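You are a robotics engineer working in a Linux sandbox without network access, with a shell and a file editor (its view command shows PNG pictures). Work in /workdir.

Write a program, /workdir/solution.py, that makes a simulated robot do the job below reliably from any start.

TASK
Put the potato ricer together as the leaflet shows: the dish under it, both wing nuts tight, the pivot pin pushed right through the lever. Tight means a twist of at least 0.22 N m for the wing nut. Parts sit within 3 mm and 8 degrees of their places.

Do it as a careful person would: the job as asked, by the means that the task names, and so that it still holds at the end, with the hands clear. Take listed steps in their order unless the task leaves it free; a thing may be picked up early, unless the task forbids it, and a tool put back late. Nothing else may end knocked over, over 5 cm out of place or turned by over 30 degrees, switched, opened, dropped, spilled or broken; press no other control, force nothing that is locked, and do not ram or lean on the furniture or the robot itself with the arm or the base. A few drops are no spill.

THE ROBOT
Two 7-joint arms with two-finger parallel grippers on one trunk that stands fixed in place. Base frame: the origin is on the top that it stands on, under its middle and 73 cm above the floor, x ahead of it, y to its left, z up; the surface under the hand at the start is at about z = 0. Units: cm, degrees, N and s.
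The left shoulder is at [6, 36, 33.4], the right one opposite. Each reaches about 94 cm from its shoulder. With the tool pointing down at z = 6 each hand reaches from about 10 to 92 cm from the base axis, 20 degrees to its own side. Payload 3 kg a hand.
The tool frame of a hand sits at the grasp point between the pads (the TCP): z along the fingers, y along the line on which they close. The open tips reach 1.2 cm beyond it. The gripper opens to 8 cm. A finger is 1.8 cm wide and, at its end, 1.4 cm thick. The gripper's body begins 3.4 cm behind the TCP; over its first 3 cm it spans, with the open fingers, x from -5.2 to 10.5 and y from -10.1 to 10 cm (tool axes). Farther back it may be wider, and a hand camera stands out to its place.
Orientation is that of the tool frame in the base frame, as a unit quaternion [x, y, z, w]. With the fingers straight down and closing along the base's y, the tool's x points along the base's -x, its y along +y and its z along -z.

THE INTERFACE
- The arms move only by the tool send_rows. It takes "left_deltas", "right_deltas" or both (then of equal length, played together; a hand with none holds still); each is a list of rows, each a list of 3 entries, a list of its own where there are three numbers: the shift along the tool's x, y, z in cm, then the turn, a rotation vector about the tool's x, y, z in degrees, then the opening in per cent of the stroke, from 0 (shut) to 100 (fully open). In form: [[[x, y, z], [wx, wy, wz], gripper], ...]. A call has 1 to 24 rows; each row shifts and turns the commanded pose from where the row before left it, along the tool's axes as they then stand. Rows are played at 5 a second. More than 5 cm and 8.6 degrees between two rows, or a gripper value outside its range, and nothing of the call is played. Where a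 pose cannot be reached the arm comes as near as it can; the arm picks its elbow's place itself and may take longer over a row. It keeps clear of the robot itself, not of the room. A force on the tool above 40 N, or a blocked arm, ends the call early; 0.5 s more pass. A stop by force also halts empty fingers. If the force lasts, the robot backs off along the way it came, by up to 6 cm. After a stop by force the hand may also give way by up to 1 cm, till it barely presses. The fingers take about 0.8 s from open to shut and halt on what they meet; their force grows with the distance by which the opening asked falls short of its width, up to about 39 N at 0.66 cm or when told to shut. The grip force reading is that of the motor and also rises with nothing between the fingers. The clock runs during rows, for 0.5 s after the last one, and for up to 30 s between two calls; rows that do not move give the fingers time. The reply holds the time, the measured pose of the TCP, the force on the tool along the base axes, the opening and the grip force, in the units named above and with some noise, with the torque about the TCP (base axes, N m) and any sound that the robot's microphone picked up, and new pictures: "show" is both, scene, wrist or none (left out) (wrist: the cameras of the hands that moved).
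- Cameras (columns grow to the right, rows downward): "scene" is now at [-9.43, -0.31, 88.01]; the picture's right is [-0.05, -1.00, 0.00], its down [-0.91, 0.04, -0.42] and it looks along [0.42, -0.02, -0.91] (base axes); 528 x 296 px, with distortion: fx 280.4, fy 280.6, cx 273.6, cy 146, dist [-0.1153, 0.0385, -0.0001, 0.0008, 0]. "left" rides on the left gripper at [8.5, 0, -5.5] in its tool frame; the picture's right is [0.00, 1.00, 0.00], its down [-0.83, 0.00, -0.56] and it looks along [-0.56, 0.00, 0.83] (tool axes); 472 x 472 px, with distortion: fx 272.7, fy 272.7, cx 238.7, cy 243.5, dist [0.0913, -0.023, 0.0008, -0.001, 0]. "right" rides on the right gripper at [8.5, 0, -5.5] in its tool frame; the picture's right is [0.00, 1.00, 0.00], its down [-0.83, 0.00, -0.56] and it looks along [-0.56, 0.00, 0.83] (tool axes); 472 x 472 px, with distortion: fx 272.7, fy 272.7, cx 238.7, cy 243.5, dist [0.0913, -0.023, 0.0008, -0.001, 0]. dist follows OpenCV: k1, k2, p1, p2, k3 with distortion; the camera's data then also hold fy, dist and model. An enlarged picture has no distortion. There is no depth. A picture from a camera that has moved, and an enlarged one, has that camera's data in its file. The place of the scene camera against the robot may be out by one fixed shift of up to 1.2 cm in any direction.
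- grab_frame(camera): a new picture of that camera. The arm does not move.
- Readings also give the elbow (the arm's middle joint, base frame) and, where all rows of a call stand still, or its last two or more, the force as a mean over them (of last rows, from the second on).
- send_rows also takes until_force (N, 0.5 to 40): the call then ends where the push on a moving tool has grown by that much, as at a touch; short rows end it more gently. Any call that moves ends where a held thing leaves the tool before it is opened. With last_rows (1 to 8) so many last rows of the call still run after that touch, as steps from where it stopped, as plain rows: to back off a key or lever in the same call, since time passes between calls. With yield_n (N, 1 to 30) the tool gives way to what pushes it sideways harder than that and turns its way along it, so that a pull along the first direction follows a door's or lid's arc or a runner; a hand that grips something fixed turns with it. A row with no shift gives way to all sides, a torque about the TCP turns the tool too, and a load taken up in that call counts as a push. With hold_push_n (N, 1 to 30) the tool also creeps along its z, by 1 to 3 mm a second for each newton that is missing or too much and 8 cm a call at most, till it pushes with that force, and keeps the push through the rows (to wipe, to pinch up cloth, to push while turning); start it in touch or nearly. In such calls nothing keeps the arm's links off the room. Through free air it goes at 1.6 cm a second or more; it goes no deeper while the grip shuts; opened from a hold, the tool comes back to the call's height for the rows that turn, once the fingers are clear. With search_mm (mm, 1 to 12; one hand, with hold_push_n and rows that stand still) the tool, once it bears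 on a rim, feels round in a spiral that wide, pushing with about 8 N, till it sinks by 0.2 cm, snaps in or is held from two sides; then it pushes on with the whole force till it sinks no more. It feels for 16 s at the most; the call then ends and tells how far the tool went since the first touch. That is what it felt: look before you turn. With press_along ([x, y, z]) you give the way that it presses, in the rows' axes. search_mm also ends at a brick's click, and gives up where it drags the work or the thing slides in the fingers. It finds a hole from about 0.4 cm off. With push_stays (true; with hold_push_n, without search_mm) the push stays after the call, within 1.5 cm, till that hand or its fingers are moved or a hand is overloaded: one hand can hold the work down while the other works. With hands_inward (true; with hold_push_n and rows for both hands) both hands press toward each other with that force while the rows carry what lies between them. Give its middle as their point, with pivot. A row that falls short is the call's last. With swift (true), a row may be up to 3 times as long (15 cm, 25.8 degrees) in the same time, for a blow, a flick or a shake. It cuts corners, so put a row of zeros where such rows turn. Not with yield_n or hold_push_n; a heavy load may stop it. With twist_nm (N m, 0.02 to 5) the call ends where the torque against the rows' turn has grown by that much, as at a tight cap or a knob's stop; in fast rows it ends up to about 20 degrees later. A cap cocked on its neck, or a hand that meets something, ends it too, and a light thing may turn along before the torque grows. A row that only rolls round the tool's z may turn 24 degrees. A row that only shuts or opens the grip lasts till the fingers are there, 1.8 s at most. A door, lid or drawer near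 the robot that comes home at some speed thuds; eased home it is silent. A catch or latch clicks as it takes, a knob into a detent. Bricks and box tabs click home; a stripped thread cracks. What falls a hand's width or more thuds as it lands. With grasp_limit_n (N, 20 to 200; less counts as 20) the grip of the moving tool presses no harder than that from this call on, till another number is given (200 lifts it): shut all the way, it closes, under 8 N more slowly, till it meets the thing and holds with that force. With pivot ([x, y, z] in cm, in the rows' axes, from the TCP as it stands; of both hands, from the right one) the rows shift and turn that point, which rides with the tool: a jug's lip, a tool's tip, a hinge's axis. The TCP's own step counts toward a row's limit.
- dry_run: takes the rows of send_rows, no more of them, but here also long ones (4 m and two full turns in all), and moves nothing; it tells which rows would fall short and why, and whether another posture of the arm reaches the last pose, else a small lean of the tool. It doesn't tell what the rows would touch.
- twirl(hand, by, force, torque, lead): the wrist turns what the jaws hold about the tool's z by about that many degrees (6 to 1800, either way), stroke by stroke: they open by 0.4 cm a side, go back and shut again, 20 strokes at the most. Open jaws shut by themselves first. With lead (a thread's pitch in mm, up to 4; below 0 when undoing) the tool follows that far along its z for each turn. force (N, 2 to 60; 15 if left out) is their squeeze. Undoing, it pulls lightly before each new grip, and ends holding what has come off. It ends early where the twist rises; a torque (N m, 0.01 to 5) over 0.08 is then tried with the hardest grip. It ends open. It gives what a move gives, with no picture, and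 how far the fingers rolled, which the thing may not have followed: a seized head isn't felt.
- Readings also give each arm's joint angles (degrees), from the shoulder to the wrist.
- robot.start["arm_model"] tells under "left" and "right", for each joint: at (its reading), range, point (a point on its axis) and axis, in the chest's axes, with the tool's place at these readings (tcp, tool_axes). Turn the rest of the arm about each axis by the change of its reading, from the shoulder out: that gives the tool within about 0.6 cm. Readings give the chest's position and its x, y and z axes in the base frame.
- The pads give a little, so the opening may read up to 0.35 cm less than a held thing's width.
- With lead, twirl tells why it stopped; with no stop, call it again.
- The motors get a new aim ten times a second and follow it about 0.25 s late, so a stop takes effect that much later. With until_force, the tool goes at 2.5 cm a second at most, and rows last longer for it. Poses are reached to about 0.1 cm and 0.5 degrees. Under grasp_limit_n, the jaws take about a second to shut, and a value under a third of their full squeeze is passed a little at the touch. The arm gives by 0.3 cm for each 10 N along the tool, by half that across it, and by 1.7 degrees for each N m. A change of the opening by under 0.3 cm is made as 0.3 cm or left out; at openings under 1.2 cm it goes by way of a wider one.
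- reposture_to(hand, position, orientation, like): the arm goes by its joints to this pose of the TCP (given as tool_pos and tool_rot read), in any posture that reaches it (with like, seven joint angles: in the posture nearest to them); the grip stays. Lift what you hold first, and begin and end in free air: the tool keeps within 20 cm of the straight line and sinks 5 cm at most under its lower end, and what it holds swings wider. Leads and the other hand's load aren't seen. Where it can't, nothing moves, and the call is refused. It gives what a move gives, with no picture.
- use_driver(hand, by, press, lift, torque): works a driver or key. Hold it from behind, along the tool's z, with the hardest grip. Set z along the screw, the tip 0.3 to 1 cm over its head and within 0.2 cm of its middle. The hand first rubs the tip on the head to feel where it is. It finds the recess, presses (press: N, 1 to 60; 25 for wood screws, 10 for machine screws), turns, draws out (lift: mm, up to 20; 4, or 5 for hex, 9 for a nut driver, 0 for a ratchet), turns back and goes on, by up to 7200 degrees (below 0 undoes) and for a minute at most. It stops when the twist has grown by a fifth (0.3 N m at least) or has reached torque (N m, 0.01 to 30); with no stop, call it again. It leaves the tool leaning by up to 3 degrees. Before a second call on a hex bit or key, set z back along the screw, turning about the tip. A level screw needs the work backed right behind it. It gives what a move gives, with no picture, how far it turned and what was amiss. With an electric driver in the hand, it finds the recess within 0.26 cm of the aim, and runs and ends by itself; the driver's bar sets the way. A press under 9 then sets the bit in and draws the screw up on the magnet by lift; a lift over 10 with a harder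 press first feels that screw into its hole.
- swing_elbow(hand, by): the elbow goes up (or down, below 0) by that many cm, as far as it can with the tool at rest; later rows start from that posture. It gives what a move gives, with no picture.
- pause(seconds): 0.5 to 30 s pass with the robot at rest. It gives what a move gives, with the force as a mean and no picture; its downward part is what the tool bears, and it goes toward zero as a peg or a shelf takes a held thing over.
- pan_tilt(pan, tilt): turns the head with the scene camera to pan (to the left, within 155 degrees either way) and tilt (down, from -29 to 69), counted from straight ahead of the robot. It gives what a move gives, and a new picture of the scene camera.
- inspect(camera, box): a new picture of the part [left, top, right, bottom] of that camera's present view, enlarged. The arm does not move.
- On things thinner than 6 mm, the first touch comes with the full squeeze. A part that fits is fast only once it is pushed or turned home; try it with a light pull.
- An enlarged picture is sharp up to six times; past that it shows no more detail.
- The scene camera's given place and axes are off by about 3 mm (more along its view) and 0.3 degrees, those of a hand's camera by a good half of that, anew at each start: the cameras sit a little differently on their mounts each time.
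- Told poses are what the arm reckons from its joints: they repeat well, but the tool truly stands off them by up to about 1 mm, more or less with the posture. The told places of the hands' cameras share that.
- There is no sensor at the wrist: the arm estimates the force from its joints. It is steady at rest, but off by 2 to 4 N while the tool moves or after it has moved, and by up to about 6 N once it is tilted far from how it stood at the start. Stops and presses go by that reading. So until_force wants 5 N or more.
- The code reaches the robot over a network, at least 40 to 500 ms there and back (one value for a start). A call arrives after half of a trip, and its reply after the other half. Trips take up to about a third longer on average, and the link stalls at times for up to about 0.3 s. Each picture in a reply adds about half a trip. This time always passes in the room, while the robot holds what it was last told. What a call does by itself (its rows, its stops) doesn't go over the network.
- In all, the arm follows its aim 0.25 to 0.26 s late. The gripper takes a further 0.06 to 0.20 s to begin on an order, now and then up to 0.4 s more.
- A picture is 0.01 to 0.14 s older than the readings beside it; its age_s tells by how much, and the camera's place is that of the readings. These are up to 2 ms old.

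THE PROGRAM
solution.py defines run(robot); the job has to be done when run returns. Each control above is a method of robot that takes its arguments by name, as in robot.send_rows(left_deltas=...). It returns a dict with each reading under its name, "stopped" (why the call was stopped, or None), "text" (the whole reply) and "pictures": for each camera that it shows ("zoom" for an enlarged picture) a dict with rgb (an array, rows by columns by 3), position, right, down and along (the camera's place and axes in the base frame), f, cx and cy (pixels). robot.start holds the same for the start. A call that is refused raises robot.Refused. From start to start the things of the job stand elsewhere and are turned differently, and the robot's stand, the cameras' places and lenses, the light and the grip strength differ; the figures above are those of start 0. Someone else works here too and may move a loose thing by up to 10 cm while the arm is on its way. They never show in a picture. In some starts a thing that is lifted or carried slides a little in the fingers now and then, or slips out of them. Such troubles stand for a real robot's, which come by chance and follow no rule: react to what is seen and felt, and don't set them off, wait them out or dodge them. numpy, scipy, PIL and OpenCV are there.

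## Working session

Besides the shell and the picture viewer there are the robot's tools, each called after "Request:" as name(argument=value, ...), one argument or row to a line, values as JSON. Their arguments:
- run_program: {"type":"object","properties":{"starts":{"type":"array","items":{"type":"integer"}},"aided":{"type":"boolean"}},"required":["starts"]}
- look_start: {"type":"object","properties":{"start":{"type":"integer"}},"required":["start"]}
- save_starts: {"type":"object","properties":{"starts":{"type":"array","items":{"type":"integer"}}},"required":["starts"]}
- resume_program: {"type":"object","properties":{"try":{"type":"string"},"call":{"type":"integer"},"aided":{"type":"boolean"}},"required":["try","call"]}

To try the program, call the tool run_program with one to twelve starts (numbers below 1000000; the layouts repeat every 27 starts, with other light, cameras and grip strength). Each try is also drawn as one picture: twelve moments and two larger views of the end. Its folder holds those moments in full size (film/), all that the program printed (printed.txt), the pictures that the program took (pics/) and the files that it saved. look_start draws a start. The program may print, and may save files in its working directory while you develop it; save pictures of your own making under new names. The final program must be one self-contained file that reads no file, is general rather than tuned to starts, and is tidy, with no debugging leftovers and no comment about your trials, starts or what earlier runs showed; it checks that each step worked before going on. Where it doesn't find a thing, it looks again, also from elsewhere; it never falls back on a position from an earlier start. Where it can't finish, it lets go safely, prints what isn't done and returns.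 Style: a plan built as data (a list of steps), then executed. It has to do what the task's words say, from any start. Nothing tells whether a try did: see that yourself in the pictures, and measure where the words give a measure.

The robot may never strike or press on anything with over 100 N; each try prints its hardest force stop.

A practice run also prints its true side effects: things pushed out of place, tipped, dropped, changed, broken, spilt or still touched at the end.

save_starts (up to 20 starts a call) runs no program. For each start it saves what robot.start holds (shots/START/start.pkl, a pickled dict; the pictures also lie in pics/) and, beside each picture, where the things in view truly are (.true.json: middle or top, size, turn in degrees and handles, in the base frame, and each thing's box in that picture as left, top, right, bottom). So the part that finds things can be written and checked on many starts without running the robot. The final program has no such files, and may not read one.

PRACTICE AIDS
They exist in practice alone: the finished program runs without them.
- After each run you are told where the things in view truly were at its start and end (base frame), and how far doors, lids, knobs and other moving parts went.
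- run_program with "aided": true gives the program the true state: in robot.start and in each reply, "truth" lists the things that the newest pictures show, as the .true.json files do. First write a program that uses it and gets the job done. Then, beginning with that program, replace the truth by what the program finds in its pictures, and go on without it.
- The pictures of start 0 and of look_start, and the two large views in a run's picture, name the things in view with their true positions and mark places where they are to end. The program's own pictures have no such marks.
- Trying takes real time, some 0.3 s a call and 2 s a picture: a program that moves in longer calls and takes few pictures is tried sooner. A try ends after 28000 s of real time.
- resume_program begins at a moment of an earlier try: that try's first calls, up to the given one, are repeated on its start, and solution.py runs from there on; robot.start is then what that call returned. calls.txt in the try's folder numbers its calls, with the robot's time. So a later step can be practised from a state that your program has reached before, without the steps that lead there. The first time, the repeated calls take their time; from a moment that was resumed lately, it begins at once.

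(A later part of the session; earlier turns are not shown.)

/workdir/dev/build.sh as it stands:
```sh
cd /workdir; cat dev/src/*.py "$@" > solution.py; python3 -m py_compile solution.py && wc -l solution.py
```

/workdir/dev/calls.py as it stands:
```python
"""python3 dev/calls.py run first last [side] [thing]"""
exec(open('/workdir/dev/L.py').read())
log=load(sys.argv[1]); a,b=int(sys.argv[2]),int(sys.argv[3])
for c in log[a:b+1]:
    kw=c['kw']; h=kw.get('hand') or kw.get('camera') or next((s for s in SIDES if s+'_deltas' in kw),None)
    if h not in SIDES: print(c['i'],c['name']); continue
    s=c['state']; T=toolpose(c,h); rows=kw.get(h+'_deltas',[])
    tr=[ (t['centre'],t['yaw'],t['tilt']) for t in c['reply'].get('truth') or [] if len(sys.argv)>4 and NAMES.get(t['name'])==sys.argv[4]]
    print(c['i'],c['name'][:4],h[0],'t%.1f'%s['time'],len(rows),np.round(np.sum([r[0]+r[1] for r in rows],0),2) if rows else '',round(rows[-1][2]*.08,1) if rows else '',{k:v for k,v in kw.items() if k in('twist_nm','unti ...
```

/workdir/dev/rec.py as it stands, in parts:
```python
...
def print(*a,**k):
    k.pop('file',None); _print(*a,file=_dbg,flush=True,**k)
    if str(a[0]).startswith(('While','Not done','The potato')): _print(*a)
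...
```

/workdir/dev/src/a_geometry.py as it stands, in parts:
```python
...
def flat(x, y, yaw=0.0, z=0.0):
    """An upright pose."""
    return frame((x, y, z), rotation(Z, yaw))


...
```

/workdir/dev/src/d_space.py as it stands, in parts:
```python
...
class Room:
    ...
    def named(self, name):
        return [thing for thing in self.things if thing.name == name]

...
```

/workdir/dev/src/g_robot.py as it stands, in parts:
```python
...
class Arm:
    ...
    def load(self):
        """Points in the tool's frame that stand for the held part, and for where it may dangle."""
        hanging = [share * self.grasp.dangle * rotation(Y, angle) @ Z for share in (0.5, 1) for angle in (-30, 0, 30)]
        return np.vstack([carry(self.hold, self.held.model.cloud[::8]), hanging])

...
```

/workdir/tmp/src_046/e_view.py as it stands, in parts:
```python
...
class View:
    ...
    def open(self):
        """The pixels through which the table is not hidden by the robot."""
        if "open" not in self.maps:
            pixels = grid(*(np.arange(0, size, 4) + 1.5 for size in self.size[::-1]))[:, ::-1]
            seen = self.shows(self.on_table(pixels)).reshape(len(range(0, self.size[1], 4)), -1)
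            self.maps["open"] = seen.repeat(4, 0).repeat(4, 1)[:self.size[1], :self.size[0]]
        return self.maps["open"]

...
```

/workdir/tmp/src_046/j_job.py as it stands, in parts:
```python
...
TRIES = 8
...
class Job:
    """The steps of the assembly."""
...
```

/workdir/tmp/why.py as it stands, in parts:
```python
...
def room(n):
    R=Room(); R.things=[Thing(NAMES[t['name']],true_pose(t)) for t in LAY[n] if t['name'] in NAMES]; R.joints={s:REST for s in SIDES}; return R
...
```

View /workdir/runs/054_start79/film.png

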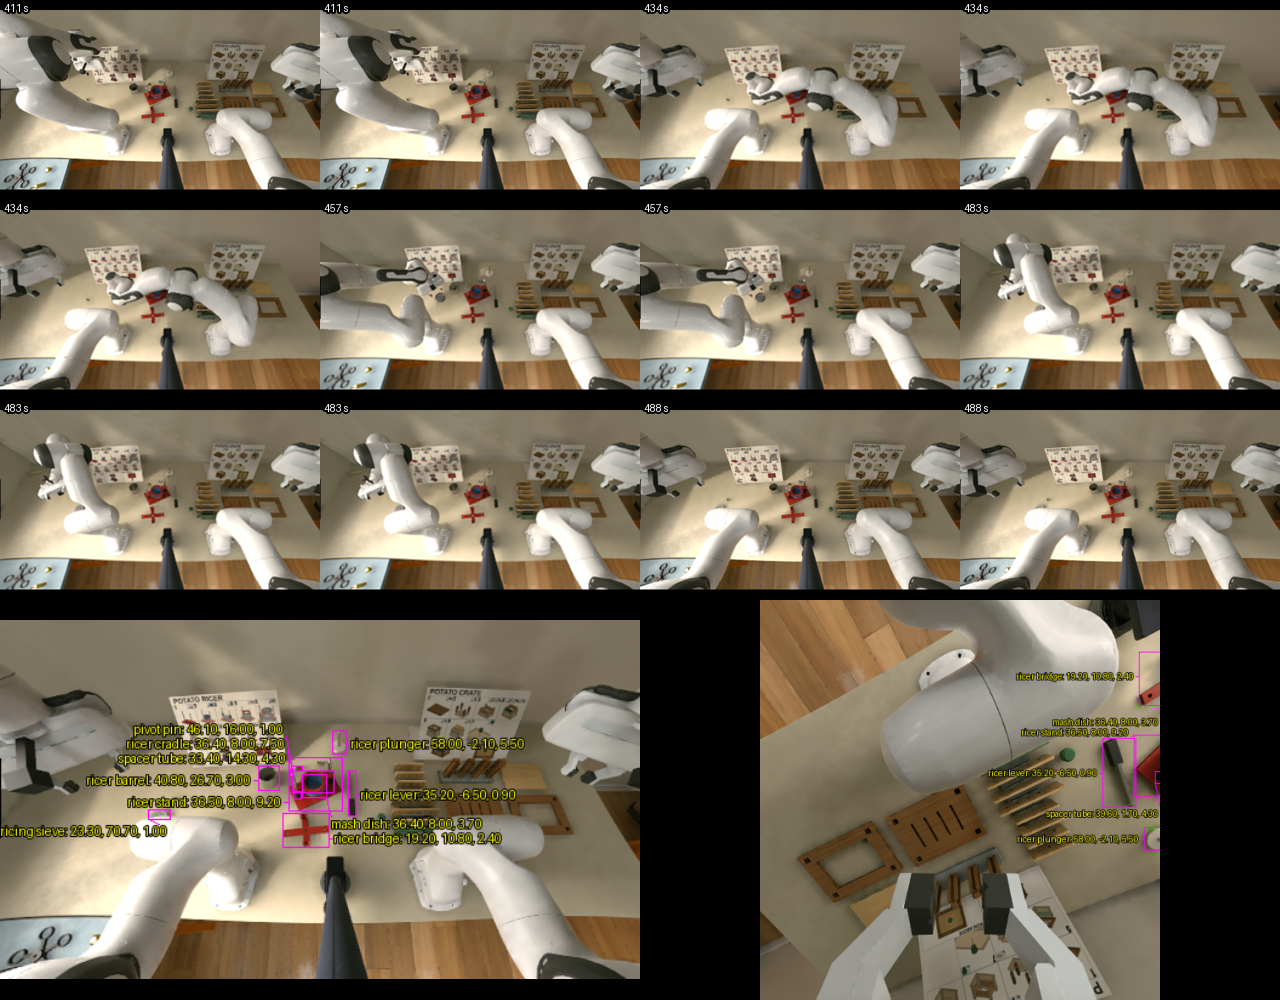

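```bash
cd /workdir; python3 dev/calls.py 054_start79 22 30 sieve 2>&1 | cut -c1-260; python3 - <<'E'
import pickle
L=pickle.load(open('/workdir/runs/054_start79/log.pkl','rb'))
for i,(n,kw,e,tag) in enumerate(L):
    for t in e.get('truth') or []:
        if 'sieve' in t['name']: print(i,n,t)
E
```

```text
22 send l t467.1 9 [-10.85  -0.08 -20.51   0.     0.     0.  ] 0.0  -> [35.56 39.5  24.97] yaw 40 tilt 27.9 w 7.68 40.1 F [-0.5, -1.6, -3.3] M [0.23, 0.18, -0.19]  [([34.0, 38.1, 24.2], -1.0, 0)]
23 insp l t467.1 0    -> [35.56 39.5  24.97] yaw 40 tilt 27.9 w 7.68 40.1 F [-0.5, -1.6, -3.3] M [0.23, 0.18, -0.19]  [([34.1, 38.1, 24.2], -1.0, 0)]
24 repo l t474.4 0    -> [24.04 71.17 24.99] yaw -148 tilt 82.0 w 7.68 40.0 F [0.1, -0.8, -4.1] M [0.29, 0.39, -0.12]  [([22.7, 70.5, 23.4], 99.0, 110)]
25 send l t476.2 5 [-12.3    0.01   1.73   0.03  -0.05   0.21] 0.0  -> [24.05 71.2  12.57] yaw -151 tilt 82.1 w 7.68 39.7 F [0.6, -0.7, -4.2] M [0.21, 0.58, -0.25]  [([22.8, 70.5, 11.0], 99.0, 110)]
26 send l t478.6 7 [-3.48  0.01 -0.09  0.08 22.    0.04] 0.0 {'until_force': 8} -> [24.15 71.16  9.35] yaw 31 tilt 102.5 w 7.68 39.9 F [2.7, 1.3, -4.4] M [0.24, 0.46, -0.21] stopped in row 7 (left hand): the force  [([22.4, 70.2, 8.4], 84.0, 130)]
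27 send l t480.1 1 [0. 0. 0. 0. 0. 0.] 8.0  -> [24.14 71.15  9.35] yaw 31 tilt 102.5 w 7.99 0.2 F [2.7, 1.3, -3.5] M [0.24, 0.48, -0.19]  [([23.3, 70.7, 1.0], 65.0, 180)]
28 send l t481.2 4 [ 0.  0. -4.  0.  0.  0.] 8.0  -> [24.21 71.21  9.32] yaw 31 tilt 102.5 w 7.99 0.0 F [2.5, 1.2, -3.9] M [0.13, 0.49, -0.25] stopped in row 2 (left hand): the arm wa [([23.3, 70.7, 1.0], 65.0, 180)]
29 send l t483.2 6 [15.31 -0.03  3.38  0.    0.    0.  ] 8.0  -> [24.23 71.18 25.02] yaw 31 tilt 102.4 w 7.99 0.0 F [0.4, 0.4, -5.9] M [-0.07, 0.81, -0.21]  [([23.3, 70.7, 1.0], 65.0, 180)]
30 repo l t487.6 0    -> [11.57 43.22 53.84] yaw -154 tilt 16.4 w 7.99 0.0 F [1.0, -1.4, -1.9] M [0.21, 0.3, -0.04]  [([23.3, 70.7, 1.0], 65.0, 180)]
0 start {'name': 'ricing sieve', 'centre': [9.7, -46.4, 52.7], 'size': [8.0, 8.0, 2.0], 'yaw': 152.0, 'tilt': 16, 'foot_top_z': [50.6, 54.9]}
1 inspect {'name': 'ricing sieve', 'centre': [9.7, -46.4, 52.7], 'size': [8.0, 8.0, 2.0], 'yaw': 152.0, 'tilt': 16, 'foot_top_z': [50.6, 54.9]}
2 reposture_to {'name': 'ricing sieve', 'centre': [9.7, -46.4, 52.7], 'size': [8.0, 8.0, 2.0], 'yaw': 152.0, 'tilt': 16, 'foot_top_z': [50.6, 54.9]}
3 reposture_to {'name': 'ricing sieve', 'centre': [52.2, -9.7, 52.0], 'size': [8.0, 8.0, 2.0], 'yaw': -93.0, 'tilt': 7, 'foot_top_z': [50.3, 53.6]}
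4 reposture_to {'name': 'ricing sieve', 'centre': [34.0, 37.9, 23.9], 'size': [8.0, 8.0, 2.0], 'yaw': -2.0, 'tilt': 1, 'foot_top_z': [22.8, 25.0]}
5 send_rows {'name': 'ricing sieve', 'centre': [34.0, 37.9, 7.0], 'size': [8.0, 8.0, 2.0], 'yaw': -2.0, 'tilt': 1, 'foot_top_z': [6.0, 8.1]}
6 inspect {'name': 'ricing sieve', 'centre': [34.0, 37.9, 6.9], 'size': [8.0, 8.0, 2.0], 'yaw': -2.0, 'tilt': 1, 'foot_top_z': [5.9, 8.0]}
7 send_rows {'name': 'ricing sieve', 'centre': [33.9, 37.9, 2.8], 'size': [8.0, 8.0, 2.0], 'yaw': -2.0, 'tilt': 1, 'foot_top_z': [1.8, 3.9]}
8 send_rows {'name': 'ricing sieve', 'centre': [34.0, 38.0, 1.0], 'size': [8.0, 8.0, 2.0], 'yaw': -1.0, 'tilt': 0, 'foot_top_z': [0.0, 2.0]}
9 send_rows {'name': 'ricing sieve', 'centre': [34.0, 38.1, 1.0], 'size': [8.0, 8.0, 2.0], 'yaw': -1.0, 'tilt': 0, 'foot_top_z': [0.0, 2.0]}
10 send_rows {'name': 'ricing sieve', 'centre': [34.0, 38.1, 1.0], 'size': [8.0, 8.0, 2.0], 'yaw': -1.0, 'tilt': 0, 'foot_top_z': [0.0, 2.0]}
11 send_rows {'name': 'ricing sieve', 'centre': [34.0, 38.1, 1.0], 'size': [8.0, 8.0, 2.0], 'yaw': -1.0, 'tilt': 0, 'foot_top_z': [0.0, 2.0]}
12 reposture_to {'name': 'ricing sieve', 'centre': [34.0, 38.1, 1.0], 'size': [8.0, 8.0, 2.0], 'yaw': -1.0, 'tilt': 0, 'foot_top_z': [0.0, 2.0]}
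13 reposture_to {'name': 'ricing sieve', 'centre': [34.0, 38.1, 1.0], 'size': [8.0, 8.0, 2.0], 'yaw': -1.0, 'tilt': 0, 'foot_top_z': [0.0, 2.0]}
14 reposture_to {'name': 'ricing sieve', 'centre': [34.0, 38.1, 1.0], 'size': [8.0, 8.0, 2.0], 'yaw': -1.0, 'tilt': 0, 'foot_top_z': [0.0, 2.0]}
15 send_rows {'name': 'ricing sieve', 'centre': [34.0, 38.1, 1.0], 'size': [8.0, 8.0, 2.0], 'yaw': -1.0, 'tilt': 0, 'foot_top_z': [0.0, 2.0]}
16 inspect {'name': 'ricing sieve', 'centre': [34.0, 38.1, 1.0], 'size': [8.0, 8.0, 2.0], 'yaw': -1.0, 'tilt': 0, 'foot_top_z': [0.0, 2.0]}
17 send_rows {'name': 'ricing sieve', 'centre': [34.0, 38.1, 1.0], 'size': [8.0, 8.0, 2.0], 'yaw': -1.0, 'tilt': 0, 'foot_top_z': [0.0, 2.0]}
18 send_rows {'name': 'ricing sieve', 'centre': [34.0, 38.1, 1.0], 'size': [8.0, 8.0, 2.0], 'yaw': -1.0, 'tilt': 0, 'foot_top_z': [0.0, 2.0]}
19 send_rows {'name': 'ricing sieve', 'centre': [34.0, 38.1, 1.0], 'size': [8.0, 8.0, 2.0], 'yaw': -1.0, 'tilt': 0, 'foot_top_z': [0.0, 2.0]}
20 inspect {'name': 'ricing sieve', 'centre': [34.0, 38.1, 1.0], 'size': [8.0, 8.0, 2.0], 'yaw': -1.0, 'tilt': 0, 'foot_top_z': [0.0, 2.0]}
21 send_rows {'name': 'ricing sieve', 'centre': [34.0, 38.1, 1.0], 'size': [8.0, 8.0, 2.0], 'yaw': -1.0, 'tilt': 0, 'foot_top_z': [0.0, 2.0]}
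22 send_rows {'name': 'ricing sieve', 'centre': [34.0, 38.1, 24.2], 'size': [8.0, 8.0, 2.0], 'yaw': -1.0, 'tilt': 0, 'foot_top_z': [23.2, 25.2]}
23 inspect {'name': 'ricing sieve', 'centre': [34.1, 38.1, 24.2], 'size': [8.0, 8.0, 2.0], 'yaw': -1.0, 'tilt': 0, 'foot_top_z': [23.2, 25.2]}
24 reposture_to {'name': 'ricing sieve', 'centre': [22.7, 70.5, 23.4], 'size': [8.0, 8.0, 2.0], 'yaw': 99.0, 'tilt': 110, 'foot_top_z': [17.7, 29.0]}
25 send_rows {'name': 'ricing sieve', 'centre': [22.8, 70.5, 11.0], 'size': [8.0, 8.0, 2.0], 'yaw': 99.0, 'tilt': 110, 'foot_top_z': [5.3, 16.6]}
26 send_rows {'name': 'ricing sieve', 'centre': [22.4, 70.2, 8.4], 'size': [8.0, 8.0, 2.0], 'yaw': 84.0, 'tilt': 130, 'foot_top_z': [3.4, 13.3]}
27 send_rows {'name': 'ricing sieve', 'centre': [23.3, 70.7, 1.0], 'size': [8.0, 8.0, 2.0], 'yaw': 65.0, 'tilt': 180, 'foot_top_z': [0.0, 2.0]}
28 send_rows {'name': 'ricing sieve', 'centre': [23.3, 70.7, 1.0], 'size': [8.0, 8.0, 2.0], 'yaw': 65.0, 'tilt': 180, 'foot_top_z': [0.0, 2.0]}
29 send_rows {'name': 'ricing sieve', 'centre': [23.3, 70.7, 1.0], 'size': [8.0, 8.0, 2.0], 'yaw': 65.0, 'tilt': 180, 'foot_top_z': [0.0, 2.0]}
30 reposture_to {'name': 'ricing sieve', 'centre': [23.3, 70.7, 1.0], 'size': [8.0, 8.0, 2.0], 'yaw': 65.0, 'tilt': 180, 'foot_top_z': [0.0, 2.0]}
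```

```bash
cd /workdir; cat dev/src/h_eyes.py dev/src/g_robot.py
```

```text
# ---------------------------------------------------------------- looking

KIT = ["dish", "bridge", "cradle", "lever", "pin", "sieve", "barrel", "plunger", "spacer", "spacer", "nut", "nut"]
TABLE = ((-8, -85), (90, 85))
LOOKOUTS = [(16, 58), (42, 48), (14, 0), (42, 0), (42, -48), (16, -58)]
LOOKOUT_HEIGHT = 42.0
CLOSE_LOOK_HEIGHT = 30.0
HEAD_TILT = 64
LEAST_FROM_AFAR = {"leaflet": 0.25, "pin": 0.12, "nut": 0.14}
CLEAR_MATCH = 0.5
FAIR_MATCH = 0.3
POOR_MATCH = 0.2
ON_STAND = np.array([0.4, 0.4, 0.1, 0.2, 0.2, 1.5])

# How a part may turn as the fingers shut on it and take its weight.
SETTLING = {"cradle": dict(yaws=range(-8, 9, 2), leans=(-1.5, 0, 1.5)), "nut": dict(yaws=range(-16, 17, 4)),
            "pin": dict(swivel=1)}

# How far a part that sits in its place may seem to be shifted along its axes and turned about them.
SNUG = (0.4, 0.4, 0.4, 4.5, 4.5, 4)
PLAY = {"bridge": (0.4, 0.4, 0.4, 13, 4, 4), "nut": (0.4, 0.4, 0.4, 5, 5, 8), "lever": (0.3, 1.3, 0.1, 1, 4, 2)}


def play_of(thing):
    return np.array(PLAY.get(thing.name, SNUG))


def sits(thing, seat):
    """Whether a part is at a seat, give or take its play there."""
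    error = untwist(inverse(thing.nearest(seat, thing.pose)) @ thing.pose)
    return np.less(np.abs(error), play_of(thing) + 0.2)[:5].all()


class Eyes:
    """Keeps the places of the things up to date."""

    def __init__(self, body, arms):
        self.body, self.room, self.arms = body, body.room, arms
        self.mistaken = []

    def mosaic(self, camera, wide, low, high):
        """A plan view of a rectangle of the table, put together from enlarged pictures."""
        pixels = wide.project(grid(*zip(low, high), [0]))
        first, last = pixels.min(0).clip(0, wide.size), pixels.max(0).clip(0, wide.size)
        span = wide.size * wide.focus[0] / (480 + 4.2 * wide.eye[2])
        counts = np.ceil((last - first) / span / 0.95).clip(1).astype(int)
        corners = grid(*(np.linspace(*each) for each in zip(first, last - span, counts)))
        tiles = [View(self.body.zoom(camera, np.array([corner, corner + span])), wide.pose, wide.balls, wide.hand)
                 for corner in corners]
        return plan_view(tiles, low, high, 9)

    def overview(self):
        """The table as the head's camera sees it."""
        for arm in self.arms.values():
            arm.rest()
        picture = self.body.lenses["scene"] = self.body.call("pan_tilt", pan=0, tilt=HEAD_TILT)["pictures"]["scene"]
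        wide = View(picture, balls=self.room.screens(np.array(picture["position"])), hand=FIXTURES.shapes)
        return self.mosaic("scene", wide, *TABLE)

    def overlook(self, target, height):
        """Bring a hand's camera to look at a point from so much higher up: the arm, or None."""
        middle, options = target + (np.clip(32 - target[0], -14, 16), 0, height), []
        for side in (side for side in SIDES if not self.arms[side].held):
            space = Space(self.room, side)
            for eye, yaw in itertools.product(middle + grid((-5, 5), (-10, 0, 10), [0]), range(0, 360, 30)):
                along = unit(target - eye)
                right = unit(np.cross(along, rotation(Z, yaw) @ X))
                camera = frame(eye, np.array([right, np.cross(along, right), along]).T)
                options.append(space.follow([camera @ inverse(MOUNT)], FULL_OPENING))
        way = cheapest(options)
        if way is None:
            return None
        arm = self.arms[way.side]
        self.arms[other(arm.side)].rest()
        arm.swing(way.posture)
        if arm.opening < FULL_OPENING:
            arm.grip(FULL_OPENING)
        return arm

    def lookout(self, x, y):
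        """The table round a spot as a hand's camera sees it from high up: a list of one view, or of none."""
        arm = self.overlook(np.array([x, y, 0]), LOOKOUT_HEIGHT)
        return [self.mosaic(arm.side, arm.view(), (x - 25, y - 30), (x + 25, y + 30))] if arm else []

    def recognise(self, views, thing, known, ways, spread, strictness=1.0):
        """The poses in which the views show a part, the best first; it is more likely within some spread of its own."""
        def likelihood(pose):
            errors = sum(thing.name == name and length(pose[:2, 3] - spot) < 2 for name, spot in self.mistaken)
            return 0.6 ** errors / (1 + max(0, length((pose - thing.pose)[:2, 3]) / spread - 1) ** 2)

        least = strictness * LEAST_FROM_AFAR.get(thing.name, 0.17)
        return [pose for score, pose in identify(views, thing, known, ways, likelihood) if score > least]

    def add(self, views, name, near, spread):
        """Note a part that stands upright in the views; tells whether there is one."""
        thing = Thing(name, near)
        poses = self.recognise(views, thing, self.room.present(), thing.attitudes()[:1], spread)
        self.room.things += [thing.at(pose) for pose in poses[:1]]
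        return bool(poses)

    def survey(self):
        """Find the leaflet, the kit and the free places on the table."""
        self.room.things = []
        views = [self.overview()]
        if not (self.add(views, "stand", shift(30), 100) and self.add(views, "leaflet", self.room.stand.pose, 50)):
            raise Trouble("the stand or the leaflet was not found")
        stand, missing = self.room.stand, KIT
        spots = sorted(LOOKOUTS, key=lambda spot: length(spot - stand.pose[:2, 3]))
        for group in (spots[:4], spots[4:]):
            views += [view for spot in sorted(group, key=LOOKOUTS.index) for view in self.lookout(*spot)]
            stand.pose = confirm(views, stand, self.room.present(stand)).pose
            missing = [name for name in missing if not self.add(views, name, stand.pose, 50)]
            if not missing:
                self.room.clutter, self.room.unusable = chart(views, self.room.things)
                return
        raise Trouble("not found: " + ", ".join(missing))

    def seek(self, thing):
        """Find a part that is not where it was thought to be; others near it may have moved as well."""
        near, views = thing.pose[:2, 3], []
        whole, parts = (self.room.assembly(), self.room.fitted()) if thing.name == "stand" else (thing, [])
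        whole, spots = whole.at(whole.pose), [near] + sorted(LOOKOUTS, key=lambda spot: length(spot - near))
        for group, strictness in ((spots[:1], 1), (spots[1:2], 1), (spots[2:4], 1), (spots[4:], 1 if parts else 0.4)):
            views += [view for spot in group for view in self.lookout(*spot)]
            for each in self.room.loose():
                if each is not thing and not each.lost and not self.is_held(each) and views:
                    self.review(views, each)
            known = self.room.present(thing, *parts)
            for pose in self.recognise(views, whole, known, whole.attitudes(), 30, strictness)[:3]:
                if parts:
                    self.room.put(thing, pose)
                    return
                thing.pose, thing.lost = pose, False
                if self.verify(thing):
                    return
        thing.pose = whole.pose
        raise Trouble(f"the {thing.name} was not found")

    def verify(self, thing):
        """Look at a part from near by, where a hand can get there; tells whether it still counts as found."""
        arm = self.overlook(thing.pose[:3, 3], CLOSE_LOOK_HEIGHT)
        return arm is None or self.locate(arm, thing)

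    def miss(self, thing):
        """Note that a part is not where it seemed to be."""
        self.mistaken.append((thing.name, thing.pose[:2, 3]))
        thing.lost = True

    def is_held(self, thing):
        return any(arm.held is thing for arm in self.arms.values())

    def review(self, views, thing):
        """Follow a part that has been pushed, if its place is in plain view and empty."""
        known = self.room.present(thing)
        if max(view.shows(thing.cloud(), known).mean() for view in views) > 0.9 and confirm(views, thing, known).score < 0.1:
            for pose in self.recognise(views, thing, known, thing.attitudes(), 10)[:1]:
                self.room.put(thing, pose)

    def locate(self, arm, thing):
        """Find a part exactly, from close above where it was thought to be; tells whether it is there."""
        view, others = arm.look(thing.cloud(), 2.5), self.room.present(thing)
        if thing.cloud()[:, 2].min() > 1:
            match = fit(view, thing, others, (0.7, 0.7, 0.7, 0), PERCHED)
        else:
            match = fit_resting(view, thing, others, 1.5, 10)
            if match.score < CLEAR_MATCH:
                middle = carry(thing.pose, thing.model.middle)
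                starts = turned_starts(thing, middle, thing.attitudes()) if thing.name in ("nut", "pin") else [
                    thing.at(frame(middle) @ turn(Z, yaw) @ frame(-middle) @ thing.pose) for yaw in (-25, 25)]
                match = best([match] + [fit_resting(view, each, others, 1.5, 19) for each in starts])
            rivals = [fit_resting(view, each, others, 1, 10) for each in thing.at(match.pose).lookalikes()]
            if any(overlap(thing.at(match.pose), each.cloud()) > 0.05 for each in others):
                rivals += [fit_propped(view, thing.at(each.pose)) for each in [match] + rivals]
            match = max([match] + rivals, key=lambda each: each.score + perforation(view, thing.at(each.pose)))
        if match.score < FAIR_MATCH:
            print("not located", thing.name, round(match.score, 2))  # DEBUG
            self.miss(thing)
            return False
        self.room.put(thing, match.pose)
        note("located", thing, match.score)  # DEBUG
        return True

    def still_there(self, arm, thing):
        """Whether a part has stayed where it was while the fingers came down round it."""
        view, others = arm.look(thing.cloud(), 1.2), self.room.present(thing)
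        match = fit(view, thing, others, (0.4, 0.4, 0.4, 0), PERCHED / 3, certain=True)
        print("there", thing.name, untwist(inverse(thing.pose) @ match.pose), round(match.score, 2), mark())  # DEBUG
        return match.score > POOR_MATCH

    def gauge_hold(self, arm):
        """Measure how the held part sits in the fingers; tells whether that is much as it was thought.
        The lever is left out: the camera has it edge on."""
        thing, before = arm.held, arm.hold
        if thing.name == "lever":
            return True
        view, others = arm.look(thing.cloud(), 1.2), self.room.present(thing)
        match = fit_held(view, thing, others, arm.pose, (0.06, 0.7), **SETTLING.get(thing.name, {}))
        slid = fit_held(view, thing.at(match.pose), others, arm.pose, (0.7, 0.7))
        match = slid if slid.score > 1.06 * match.score else match
        if match.score < FAIR_MATCH:
            slid = fit_held(view, thing, others, arm.pose, (1.4, 1.4), rolls=range(-48, 49, 12))
            match = slid if slid.score > 1.2 * match.score + 0.08 else match
        print("hold", thing.name, untwist(inverse(arm.pose) @ match.pose @ inverse(before)), round(match.score, 2))  # DEBUG
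        if match.score > 0.1:
            thing.pose, arm.hold = match.pose, inverse(arm.pose) @ match.pose
        note("held", thing, match.score)  # DEBUG
        return np.less(apart(inverse(before), inverse(arm.hold)), (0.5, 4)).all()

    def gauge_stand(self, arm, guide, seat):
        """Correct the place of the stand, and of all that is on it, by a guide that has its seat on it.
        If the guide does not show well, make sure at least that the whole has not been moved."""
        stand = self.room.stand
        thing = Thing(guide, stand.pose @ seat)
        others = [each for each in self.room.present(stand) if each.name != guide]
        match = fit(arm.look(thing.cloud(), 1.5), thing, others, (0.7, 0.7, 0, 2 * bool(thing.model.symmetry)), ON_STAND)
        print("guide", guide, untwist(inverse(thing.pose) @ match.pose), round(match.score, 2))  # DEBUG
        if match.score < FAIR_MATCH:
            thing, others = self.room.assembly(), self.room.present(stand, *self.room.fitted())
            view = arm.look(thing.cloud(), 1.5)
            match = best(fit(view, thing, others, size * np.array([1, 1, 0, 4]), ON_STAND * (size, size, 1, 1, 1, size), True)
                         for size in (0.5, 2.5))
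            print("whole", untwist(inverse(thing.pose) @ match.pose), round(match.score, 2))  # DEBUG
            if match.score < FAIR_MATCH:
                self.seek(stand)
                raise Trouble("the stand was not seen where it was thought to be")
            if np.less(apart(thing.pose, match.pose), (0.35, 2)).all():
                return
        self.room.put(stand, level(match.pose) @ inverse(level(thing.pose)) @ stand.pose)
        note("stand", stand, match.score)  # DEBUG

    def gauge_nut(self, arm, nut):
        """Measure where a wing nut sits on its stud, and how it is turned."""
        view, doubt = arm.look(nut.cloud(), 1.2), np.array([0.3, 0.3, 0.5, 0.5, 0.5, 20])
        starts = [nut.at(nut.pose @ turn(Z, yaw)) for yaw in range(0, 180, 30)]
        match = best(fit(view, each, [], (0.5, 0.5, 0.9, 16), doubt) for each in starts)
        print("nut", untwist(inverse(nut.pose) @ match.pose), match.pose[2, 3].round(2), round(match.score, 2))  # DEBUG
        if match.score < FAIR_MATCH:
            self.seek(self.room.stand)
            raise Trouble("the wing nut was not seen on its stud")
        nut.pose = shift(z=match.pose[2, 3]) @ level(match.pose)
        note("nut", nut, match.score)  # DEBUG

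    def gauge_lever(self, arm, lever):
        """Measure where the lever lies along its slots."""
        view, doubt = arm.look(lever.cloud(), 1), np.array([0.2, 0.6, 0.02, 0.1, 0.1, 0.5])
        match = fit(view, lever, self.room.present(), (0.2, 1.5, 0, 0), doubt, certain=True)
        print("lever", untwist(inverse(lever.pose) @ match.pose), round(match.score, 2))  # DEBUG
        if match.score > FAIR_MATCH:
            lever.pose = lever.pose @ shift(y=(inverse(lever.pose) @ match.pose)[1, 3])
        note("lever", lever, match.score)  # DEBUG

    def find_on_stand(self, arm, thing, rise):
        """Where a part is that has either slid to its seat, or stopped up to rise above it, or caught on one side."""
        view, others = arm.look(np.vstack([thing.cloud(), thing.cloud() + rise * Z]), 1), self.room.present(thing)
        play = play_of(thing)
        starts = [thing.at(thing.pose @ turn(X, tilt)) for tilt in spaced(-play[3], play[3], 10)]
        seated = best(fit(view, each, others, (*0.8 * play[:3], 0), 0.5 * play) for each in starts)
        print("seat", thing.name, untwist(inverse(thing.pose) @ seated.pose), round(seated.score, 2))  # DEBUG
        if seated.score > 1.2 * CLEAR_MATCH:
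            return seated
        poses = [shift(z=height) @ thing.pose for height in spaced(0, rise + 1, 1.5)]
        if thing.name in ("cradle", "bridge"):
            poses += [thing.pose @ shift(z=1.3) @ turn(Y, tilt) for tilt in (-10, 10)]
        reach = (1, 1, 0.8, 6 * bool(thing.model.symmetry))
        perched = best(fit(view, thing.at(pose), others, reach, PERCHED) for pose in poses)
        print("perched", thing.name, untwist(inverse(thing.pose) @ perched.pose), round(perched.score, 2))  # DEBUG
        return perched if perched.score > 1.3 * seated.score + 0.1 else seated

    def viewpoints(self, arm, thing):
        """Arms that look at a part, one after another: this one where it is, then higher up, then any from aside."""
        yield arm
        if arm.attempt(shift(z=5) @ arm.pose):
            yield arm
        yield from filter(None, [self.overlook(carry(thing.pose, thing.model.middle), CLOSE_LOOK_HEIGHT)])

    def check_seat(self, arm, thing, rise=0.0, least=POOR_MATCH):
        """Make sure that a part that was let go sits in its place, with further looks if in doubt."""
        match = NO_MATCH
        for arm in self.viewpoints(arm, thing):
            match = best([self.find_on_stand(arm, thing, rise), match])
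            if match.score > least and sits(thing.at(match.pose), thing.pose):
                note("seated", thing, match.score)  # DEBUG
                return
        thing.pose, thing.lost = thing.pose if match.score < least else match.pose, match.score < least
        raise Trouble(f"the {thing.name} does not sit in its place")

# ---------------------------------------------------------------- the robot

class Body:
    """The link to the robot, with its latest readings."""

    def __init__(self, robot, room):
        self.robot, self.room = robot, room
        self.readings = {}
        self.note(robot.start)
        self.lenses = dict(robot.start["pictures"])

    def note(self, reply):
        self.readings.update(reply)
        self.room.joints = {side: np.array(self.readings[side + "_joint angles"]) for side in SIDES}

    def call(self, control, **arguments):
        try:
            reply = getattr(self.robot, control)(**arguments)
        except self.robot.Refused as refusal:
            raise Refusal(f"{control} was refused: {refusal}") from refusal
        self.note(reply)
        return reply

    def zoom(self, camera, pixels):
        """An enlarged picture of the part of a camera's view that holds these pixels."""
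        size = np.array(self.lenses[camera]["rgb"].shape[1::-1])
        low, high = pixels.min(0).clip(0, size), pixels.max(0).clip(0, size)
        span = size * np.clip(((high - low) / size).max(), 1 / 6, 1)
        corner = np.clip((low + high - span) / 2, 0, size - span)
        box = np.r_[corner, corner + span].round().astype(int).tolist()
        return self.call("inspect", camera=camera, box=box)["pictures"]["zoom"]


class Arm:
    """One arm with its gripper and camera."""

    def __init__(self, body, side):
        self.body, self.room, self.side = body, body.room, side
        self.opening = FULL_OPENING
        self.mount = MOUNT
        self.held = self.hold = self.grasp = self.task = None
        self.way_out = 0.0
        self.regrip = False

    def reading(self, name):
        return self.body.readings[f"{self.side}_{name}"]

    @property
    def pose(self):
        return frame(self.reading("tool_pos"), Rotation.from_quat(self.reading("tool_rot")).as_matrix())

    @property
    def joints(self):
        return self.room.joints[self.side]

    @property
    def width(self):
        return self.reading("gripper_width")

    def row(self, step=np.zeros(6)):
        return [step[:3].tolist(), step[3:].tolist(), 100 * min(1.0, self.opening / FULL_OPENING)]

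    def rows(self, start, end, stride):
        size, angle = apart(start, end)
        count = max(1, int(np.ceil(max(size / stride, angle / 8))))
        poses = [between(start, end, index / count) for index in range(count + 1)]
        return [self.row(untwist(inverse(first) @ second)) for first, second in zip(poses, poses[1:])]

    def send(self, rows, **options):
        """Play rows; tells whether they were stopped."""
        for first in range(0, len(rows), 24):
            if self.call("send_rows", **{self.side + "_deltas": rows[first:first + 24]}, **options):
                return True
        return False

    def call(self, control, **arguments):
        """Use a control that moves the arm, minding what it holds; tells whether the move was stopped."""
        stopped, thing = self.body.call(control, **arguments)["stopped"], self.held
        if thing:
            thing.pose = self.pose @ self.hold
            if self.width < max(0.15, 0.3 * self.grasp.width) or "left the tool" in (stopped or ""):
                self.held, self.task, thing.lost = None, None, True
                raise Slip(f"the {thing.name} slipped out of the {self.side} hand")
        return bool(stopped)

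    def attempt(self, *goals, stride=4.0, **options):
        """Go through goals in straight lines; tells whether the tool got there unhindered."""
        poses = [self.pose, *goals]
        stopped = self.send([row for leg in zip(poses, poses[1:]) for row in self.rows(*leg, stride)], **options)
        size, angle = apart(self.pose, goals[-1])
        return not stopped and size < 0.8 and angle < 3

    def move(self, *goals, **options):
        if not self.attempt(*goals, **options):
            raise Trouble(f"the {self.side} hand was held up")

    def grip(self, opening, **options):
        self.opening = opening
        self.send([self.row()], **options)

    def roll(self, angle, stride, lead=0.0, **options):
        """Turn about the tool's z, advancing by lead for each full turn; tells whether that was stopped."""
        count = max(1, int(np.ceil(abs(angle) / stride)))
        return self.send([self.row(np.array([0, 0, lead / 360, 0, 0, 1]) * angle / count)] * count, **options)

    def load(self):
        """Points in the tool's frame that stand for the held part, and for where it may dangle."""
        hanging = [share * self.grasp.dangle * rotation(Y, angle) @ Z for share in (0.5, 1) for angle in (-30, 0, 30)]
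        return np.vstack([carry(self.hold, self.held.model.cloud[::8]), hanging])

    def swing(self, joints):
        """Go to a posture through free air."""
        self.withdraw()
        if np.abs(joints - self.joints).max() < 1:
            return
        space = Space(self.room, self.side, [self.held], other_rests=False)
        for posture in space.route(self.joints, joints, self.load() if self.held else NOWHERE):
            self.reposture(posture)

    def reposture(self, joints, halvings=3):
        """Go straight to a posture; in two halves if the robot refuses the whole."""
        pose = tool_pose(self.side, joints)
        try:
            stopped = self.call("reposture_to", hand=self.side, position=pose[:3, 3].tolist(), like=joints.tolist(),
                                orientation=Rotation.from_matrix(pose[:3, :3]).as_quat().tolist())
        except Refusal:
            if not halvings:
                self.room.refused[self.side].append(joints)
                raise
            for posture in ((self.joints + joints) / 2, joints):
                self.reposture(posture, halvings - 1)
        else:
            if stopped or apart(self.pose, pose)[0] > 1.5:
                raise Trouble(f"the {self.side} arm was held up")

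    def enter(self, way, opening):
        """Go along a way from above, all but its last pose."""
        self.task = way.poses[-1]
        self.swing(way.posture)
        self.way_out, self.opening = way.poses[0][2, 3], opening
        self.move(*way.poses[:-1])

    def withdraw(self):
        """Go straight up to where the hand came down from."""
        rise, self.way_out = self.way_out - self.pose[2, 3], 0.0
        if rise > 0.5:
            self.attempt(shift(z=min(rise, 1.5)) @ self.pose, shift(z=rise) @ self.pose, stride=3)

    def rest(self):
        if np.abs(self.joints - REST).max() > 8:
            self.swing(REST)

    def view(self):
        """The whole view of the hand's camera, without a new picture."""
        pose = self.pose @ self.mount
        hand = [block(*box, pose=self.pose) for box in np.add(finger_boxes(self.width) + HAND_BOXES[:1], (-0.1, 0.1))]
        return View(self.body.lenses[self.side], pose, self.room.screens(pose[:3, 3]), hand + FIXTURES.shapes)

    def look(self, points, border=0.0):
        """A picture by the hand's camera, enlarged to these points and a border round them."""
        wide = self.view()
        around = np.vstack([points + border * way for way in (X, -X, Y, -Y)])
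        return View(self.body.zoom(self.side, wide.project(around)), wide.pose, wide.balls, wide.hand)

    def calibrate(self):
        """Find how the camera sits on the hand, from where it shows the pads."""
        self.grip(3.0)
        pads = Model([block((-0.9, 0.9), sorted((side * (self.width / 2 + inner), side * (self.width / 2 + outer))),
                            (-0.6, 0.92), "black")
                      for side in (-1, 1) for inner, outer in ((0.02, 0.95), (0.95, 1.42))])
        thing = Thing("pads", self.pose, pads)
        view = self.look(thing.cloud(), 0.7)
        view.hand = ()
        score, pose = fit(view, thing, [], (0.7, 0.7, 0.7, 0), np.array([1, 1, 1, 1e-3, 1e-3, 1e-3]))
        self.mount = inverse(pose) @ self.pose @ self.mount
        print("mount", self.side, (self.mount - MOUNT)[:3, 3], round(score, 2))  # DEBUG
```

```bash
cd /workdir; cat > tmp/res.py <<'E'
RESUME=('041_start79',7); STOP_AT=8; TRIES=5
_fit=Job.perform
def _p(self,step):
    t=self.room.named('sieve')[0]
    for a in self.arms.values(): a.way_out=0; a.opening=a.width
    t.pose=flat(24,68); t.lost=True
    _fit(self,step)
Job.perform=_p
E
bash dev/build.sh dev/rec.py tmp/res.py
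```

```text
2434 solution.py
```

Request:
resume_program(
  try="054_start79",
  call=251,
  aided=true,
)

```text
start 79: the program ran to its end; ended at 596 s after 62 calls; force stops 1, the hardest at 40 N; side effects: none; picture: runs/055_start79/film.png
truly, at the start (base frame, cm): ricer stand middle [24.7, 33.2, 9.2], turned -64.0 degrees; spacer tube middle [32.4, 56.1, 2.8], turned -75.0 degrees; ricer cradle middle [41.1, 60.3, 0.5], turned -87.0 degrees; ricing sieve middle [41.6, 39.2, 1.0], turned -82.0 degrees; ricer barrel middle [40.8, 26.7, 3.0], turned -87.0 degrees; ricer plunger middle [36.2, 14.8, 5.5], turned -103.0 degrees; ricer bridge middle [19.2, 10.8, 2.4], turned -84.0 degrees; ricer lever middle [35.2, -6.5, 0.9], turned -88.0 degrees; pivot pin middle [46.1, 16.0, 1.0], turned -72.0 degrees; wing nut middle [32.3, 66.1, 1.0], turned -113.0 degrees; wing nut middle [49.1, 5.6, 1.0], turned -92.0 degrees; ricer leaflet middle [58.5, 42.0, 13.3], turned -88.0 degrees
truly, at the end (base frame, cm): ricer stand middle [36.5, 8.0, 9.2], turned -64.0 degrees; mash dish middle [36.4, 8.0, 3.7], turned -146.0 degrees; spacer tube middle [39.6, 1.7, 4.3], turned 174.0 degrees; spacer tube middle [33.4, 14.3, 4.3], turned -138.0 degrees; ricer cradle middle [36.5, 8.0, 7.5], turned 116.0 degrees; ricing sieve middle [36.5, 8.0, 8.4], turned 54.0 degrees; ricer barrel middle [40.8, 26.7, 3.0], turned -87.0 degrees; ricer plunger middle [58.0, -2.1, 5.5], turned -143.0 degrees; ricer bridge middle [19.2, 10.8, 2.4], turned -84.0 degrees; ricer lever middle [35.2, -6.5, 0.9], turned -88.0 degrees; wing nut middle [32.3, 66.1, 1.0], turned -113.0 degrees; green lid knob middle [23.5, -17.5, 1.7], turned 180.0 degrees; ricer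 leaflet middle [58.5, 42.0, 13.3], turned -88.0 degrees; short vented board middle [41.5, -30.5, 3.2], turned -90.0 degrees; short vented board middle [37.5, -30.5, 3.2], turned -90.0 degrees; short vented board middle [45.5, -30.5, 3.2], turned -90.0 degrees
The potato ricer is put together.
```

```bash
cd /workdir; cat runs/055_start79/dbg.txt | cut -c1-200 | grep -v '^plan sieve None' | head -60
```

```text
== 7 put the sieve in the cradle 487.6 #0 cpu 0
identify sieve 0.29@23,71/180 0.25@23,71/0 0.24@23,71/0
   located sieve 0.68 err [ 0.03 -0.1   1.97]  tilt 180.0/180 #13 cpu 3
plan sieve left 208.3 205.36888888888888
plan sieve left 227.7 205.36888888888888
   located sieve 0.81 err [-0.1   0.15  1.97]  tilt 180.0/180 #16 cpu 19
there sieve [-0.02 -0.   -0.11  0.16 -0.14  0.01] 0.74 #20 cpu 19
grip sieve 7.65 40.0
hold sieve [-0.03  0.   -0.03  0.01  3.38 -0.02] 0.73
   held sieve 0.73 err [-0.05  0.1   1.82]  tilt 176.3/180 #23 cpu 20
   #27 send_rows stopped in row 9 (left hand): the force on the tool changed by as much as was asked; the c 
lower sieve 0.22 [0.08 0.09 0.22] [0.3, -1.0, -0.5] #27 cpu 20
aside sieve [22. 70.] 70 #29 cpu 20
identify sieve 0.26@22,70/180 0.25@22,70/0 0.24@22,70/0
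   located sieve 0.78 err [0.06 0.02 0.  ]  tilt 0.0/0 #42 cpu 22
plan sieve left 16.0 0.0
   located sieve 0.73 err [-0.05  0.05  0.  ]  tilt 0.0/0 #45 cpu 25
there sieve [ 0.02  0.    0.09  0.3   0.16 -0.02] 0.77 #48 cpu 26
grip sieve 0.31 39.5
hold sieve [-0.01 -0.01 -0.02  0.51  0.47  0.33] 0.74
   held sieve 0.74 err [ 0.07 -0.12 -0.02]  tilt 0.9/0 #51 cpu 27
hold sieve [-0.03  0.01 -0.05  0.23 -0.53  0.84] 0.67
   held sieve 0.67 err [-0.14 -0.06  0.11]  tilt 0.5/1 #55 cpu 28
guide cradle [ 0.   -0.09  0.04 -0.01  0.   -0.03] 0.58
   stand stand 0.58 err [-0.16  0.01  0.  ] yaw 0.2 tilt 0.0/0 #56 cpu 29
lower sieve -0.02 [ 0.1  -0.02 -0.02] [-0.7, -0.9, 4.2] #58 cpu 29
hold sieve [-0.01  0.02 -0.02  0.2   0.26  0.56] 0.68
   held sieve 0.68 err [-0.06  0.03  0.02]  tilt 0.4/0 #59 cpu 30
seat sieve [-0.07  0.14  0.04 -0.27  0.34  0.01] 0.76
   seated sieve 0.76 err [-0.16  0.01  0.  ]  tilt 0.0/0 #62 cpu 30
The potato ricer is put together.
```

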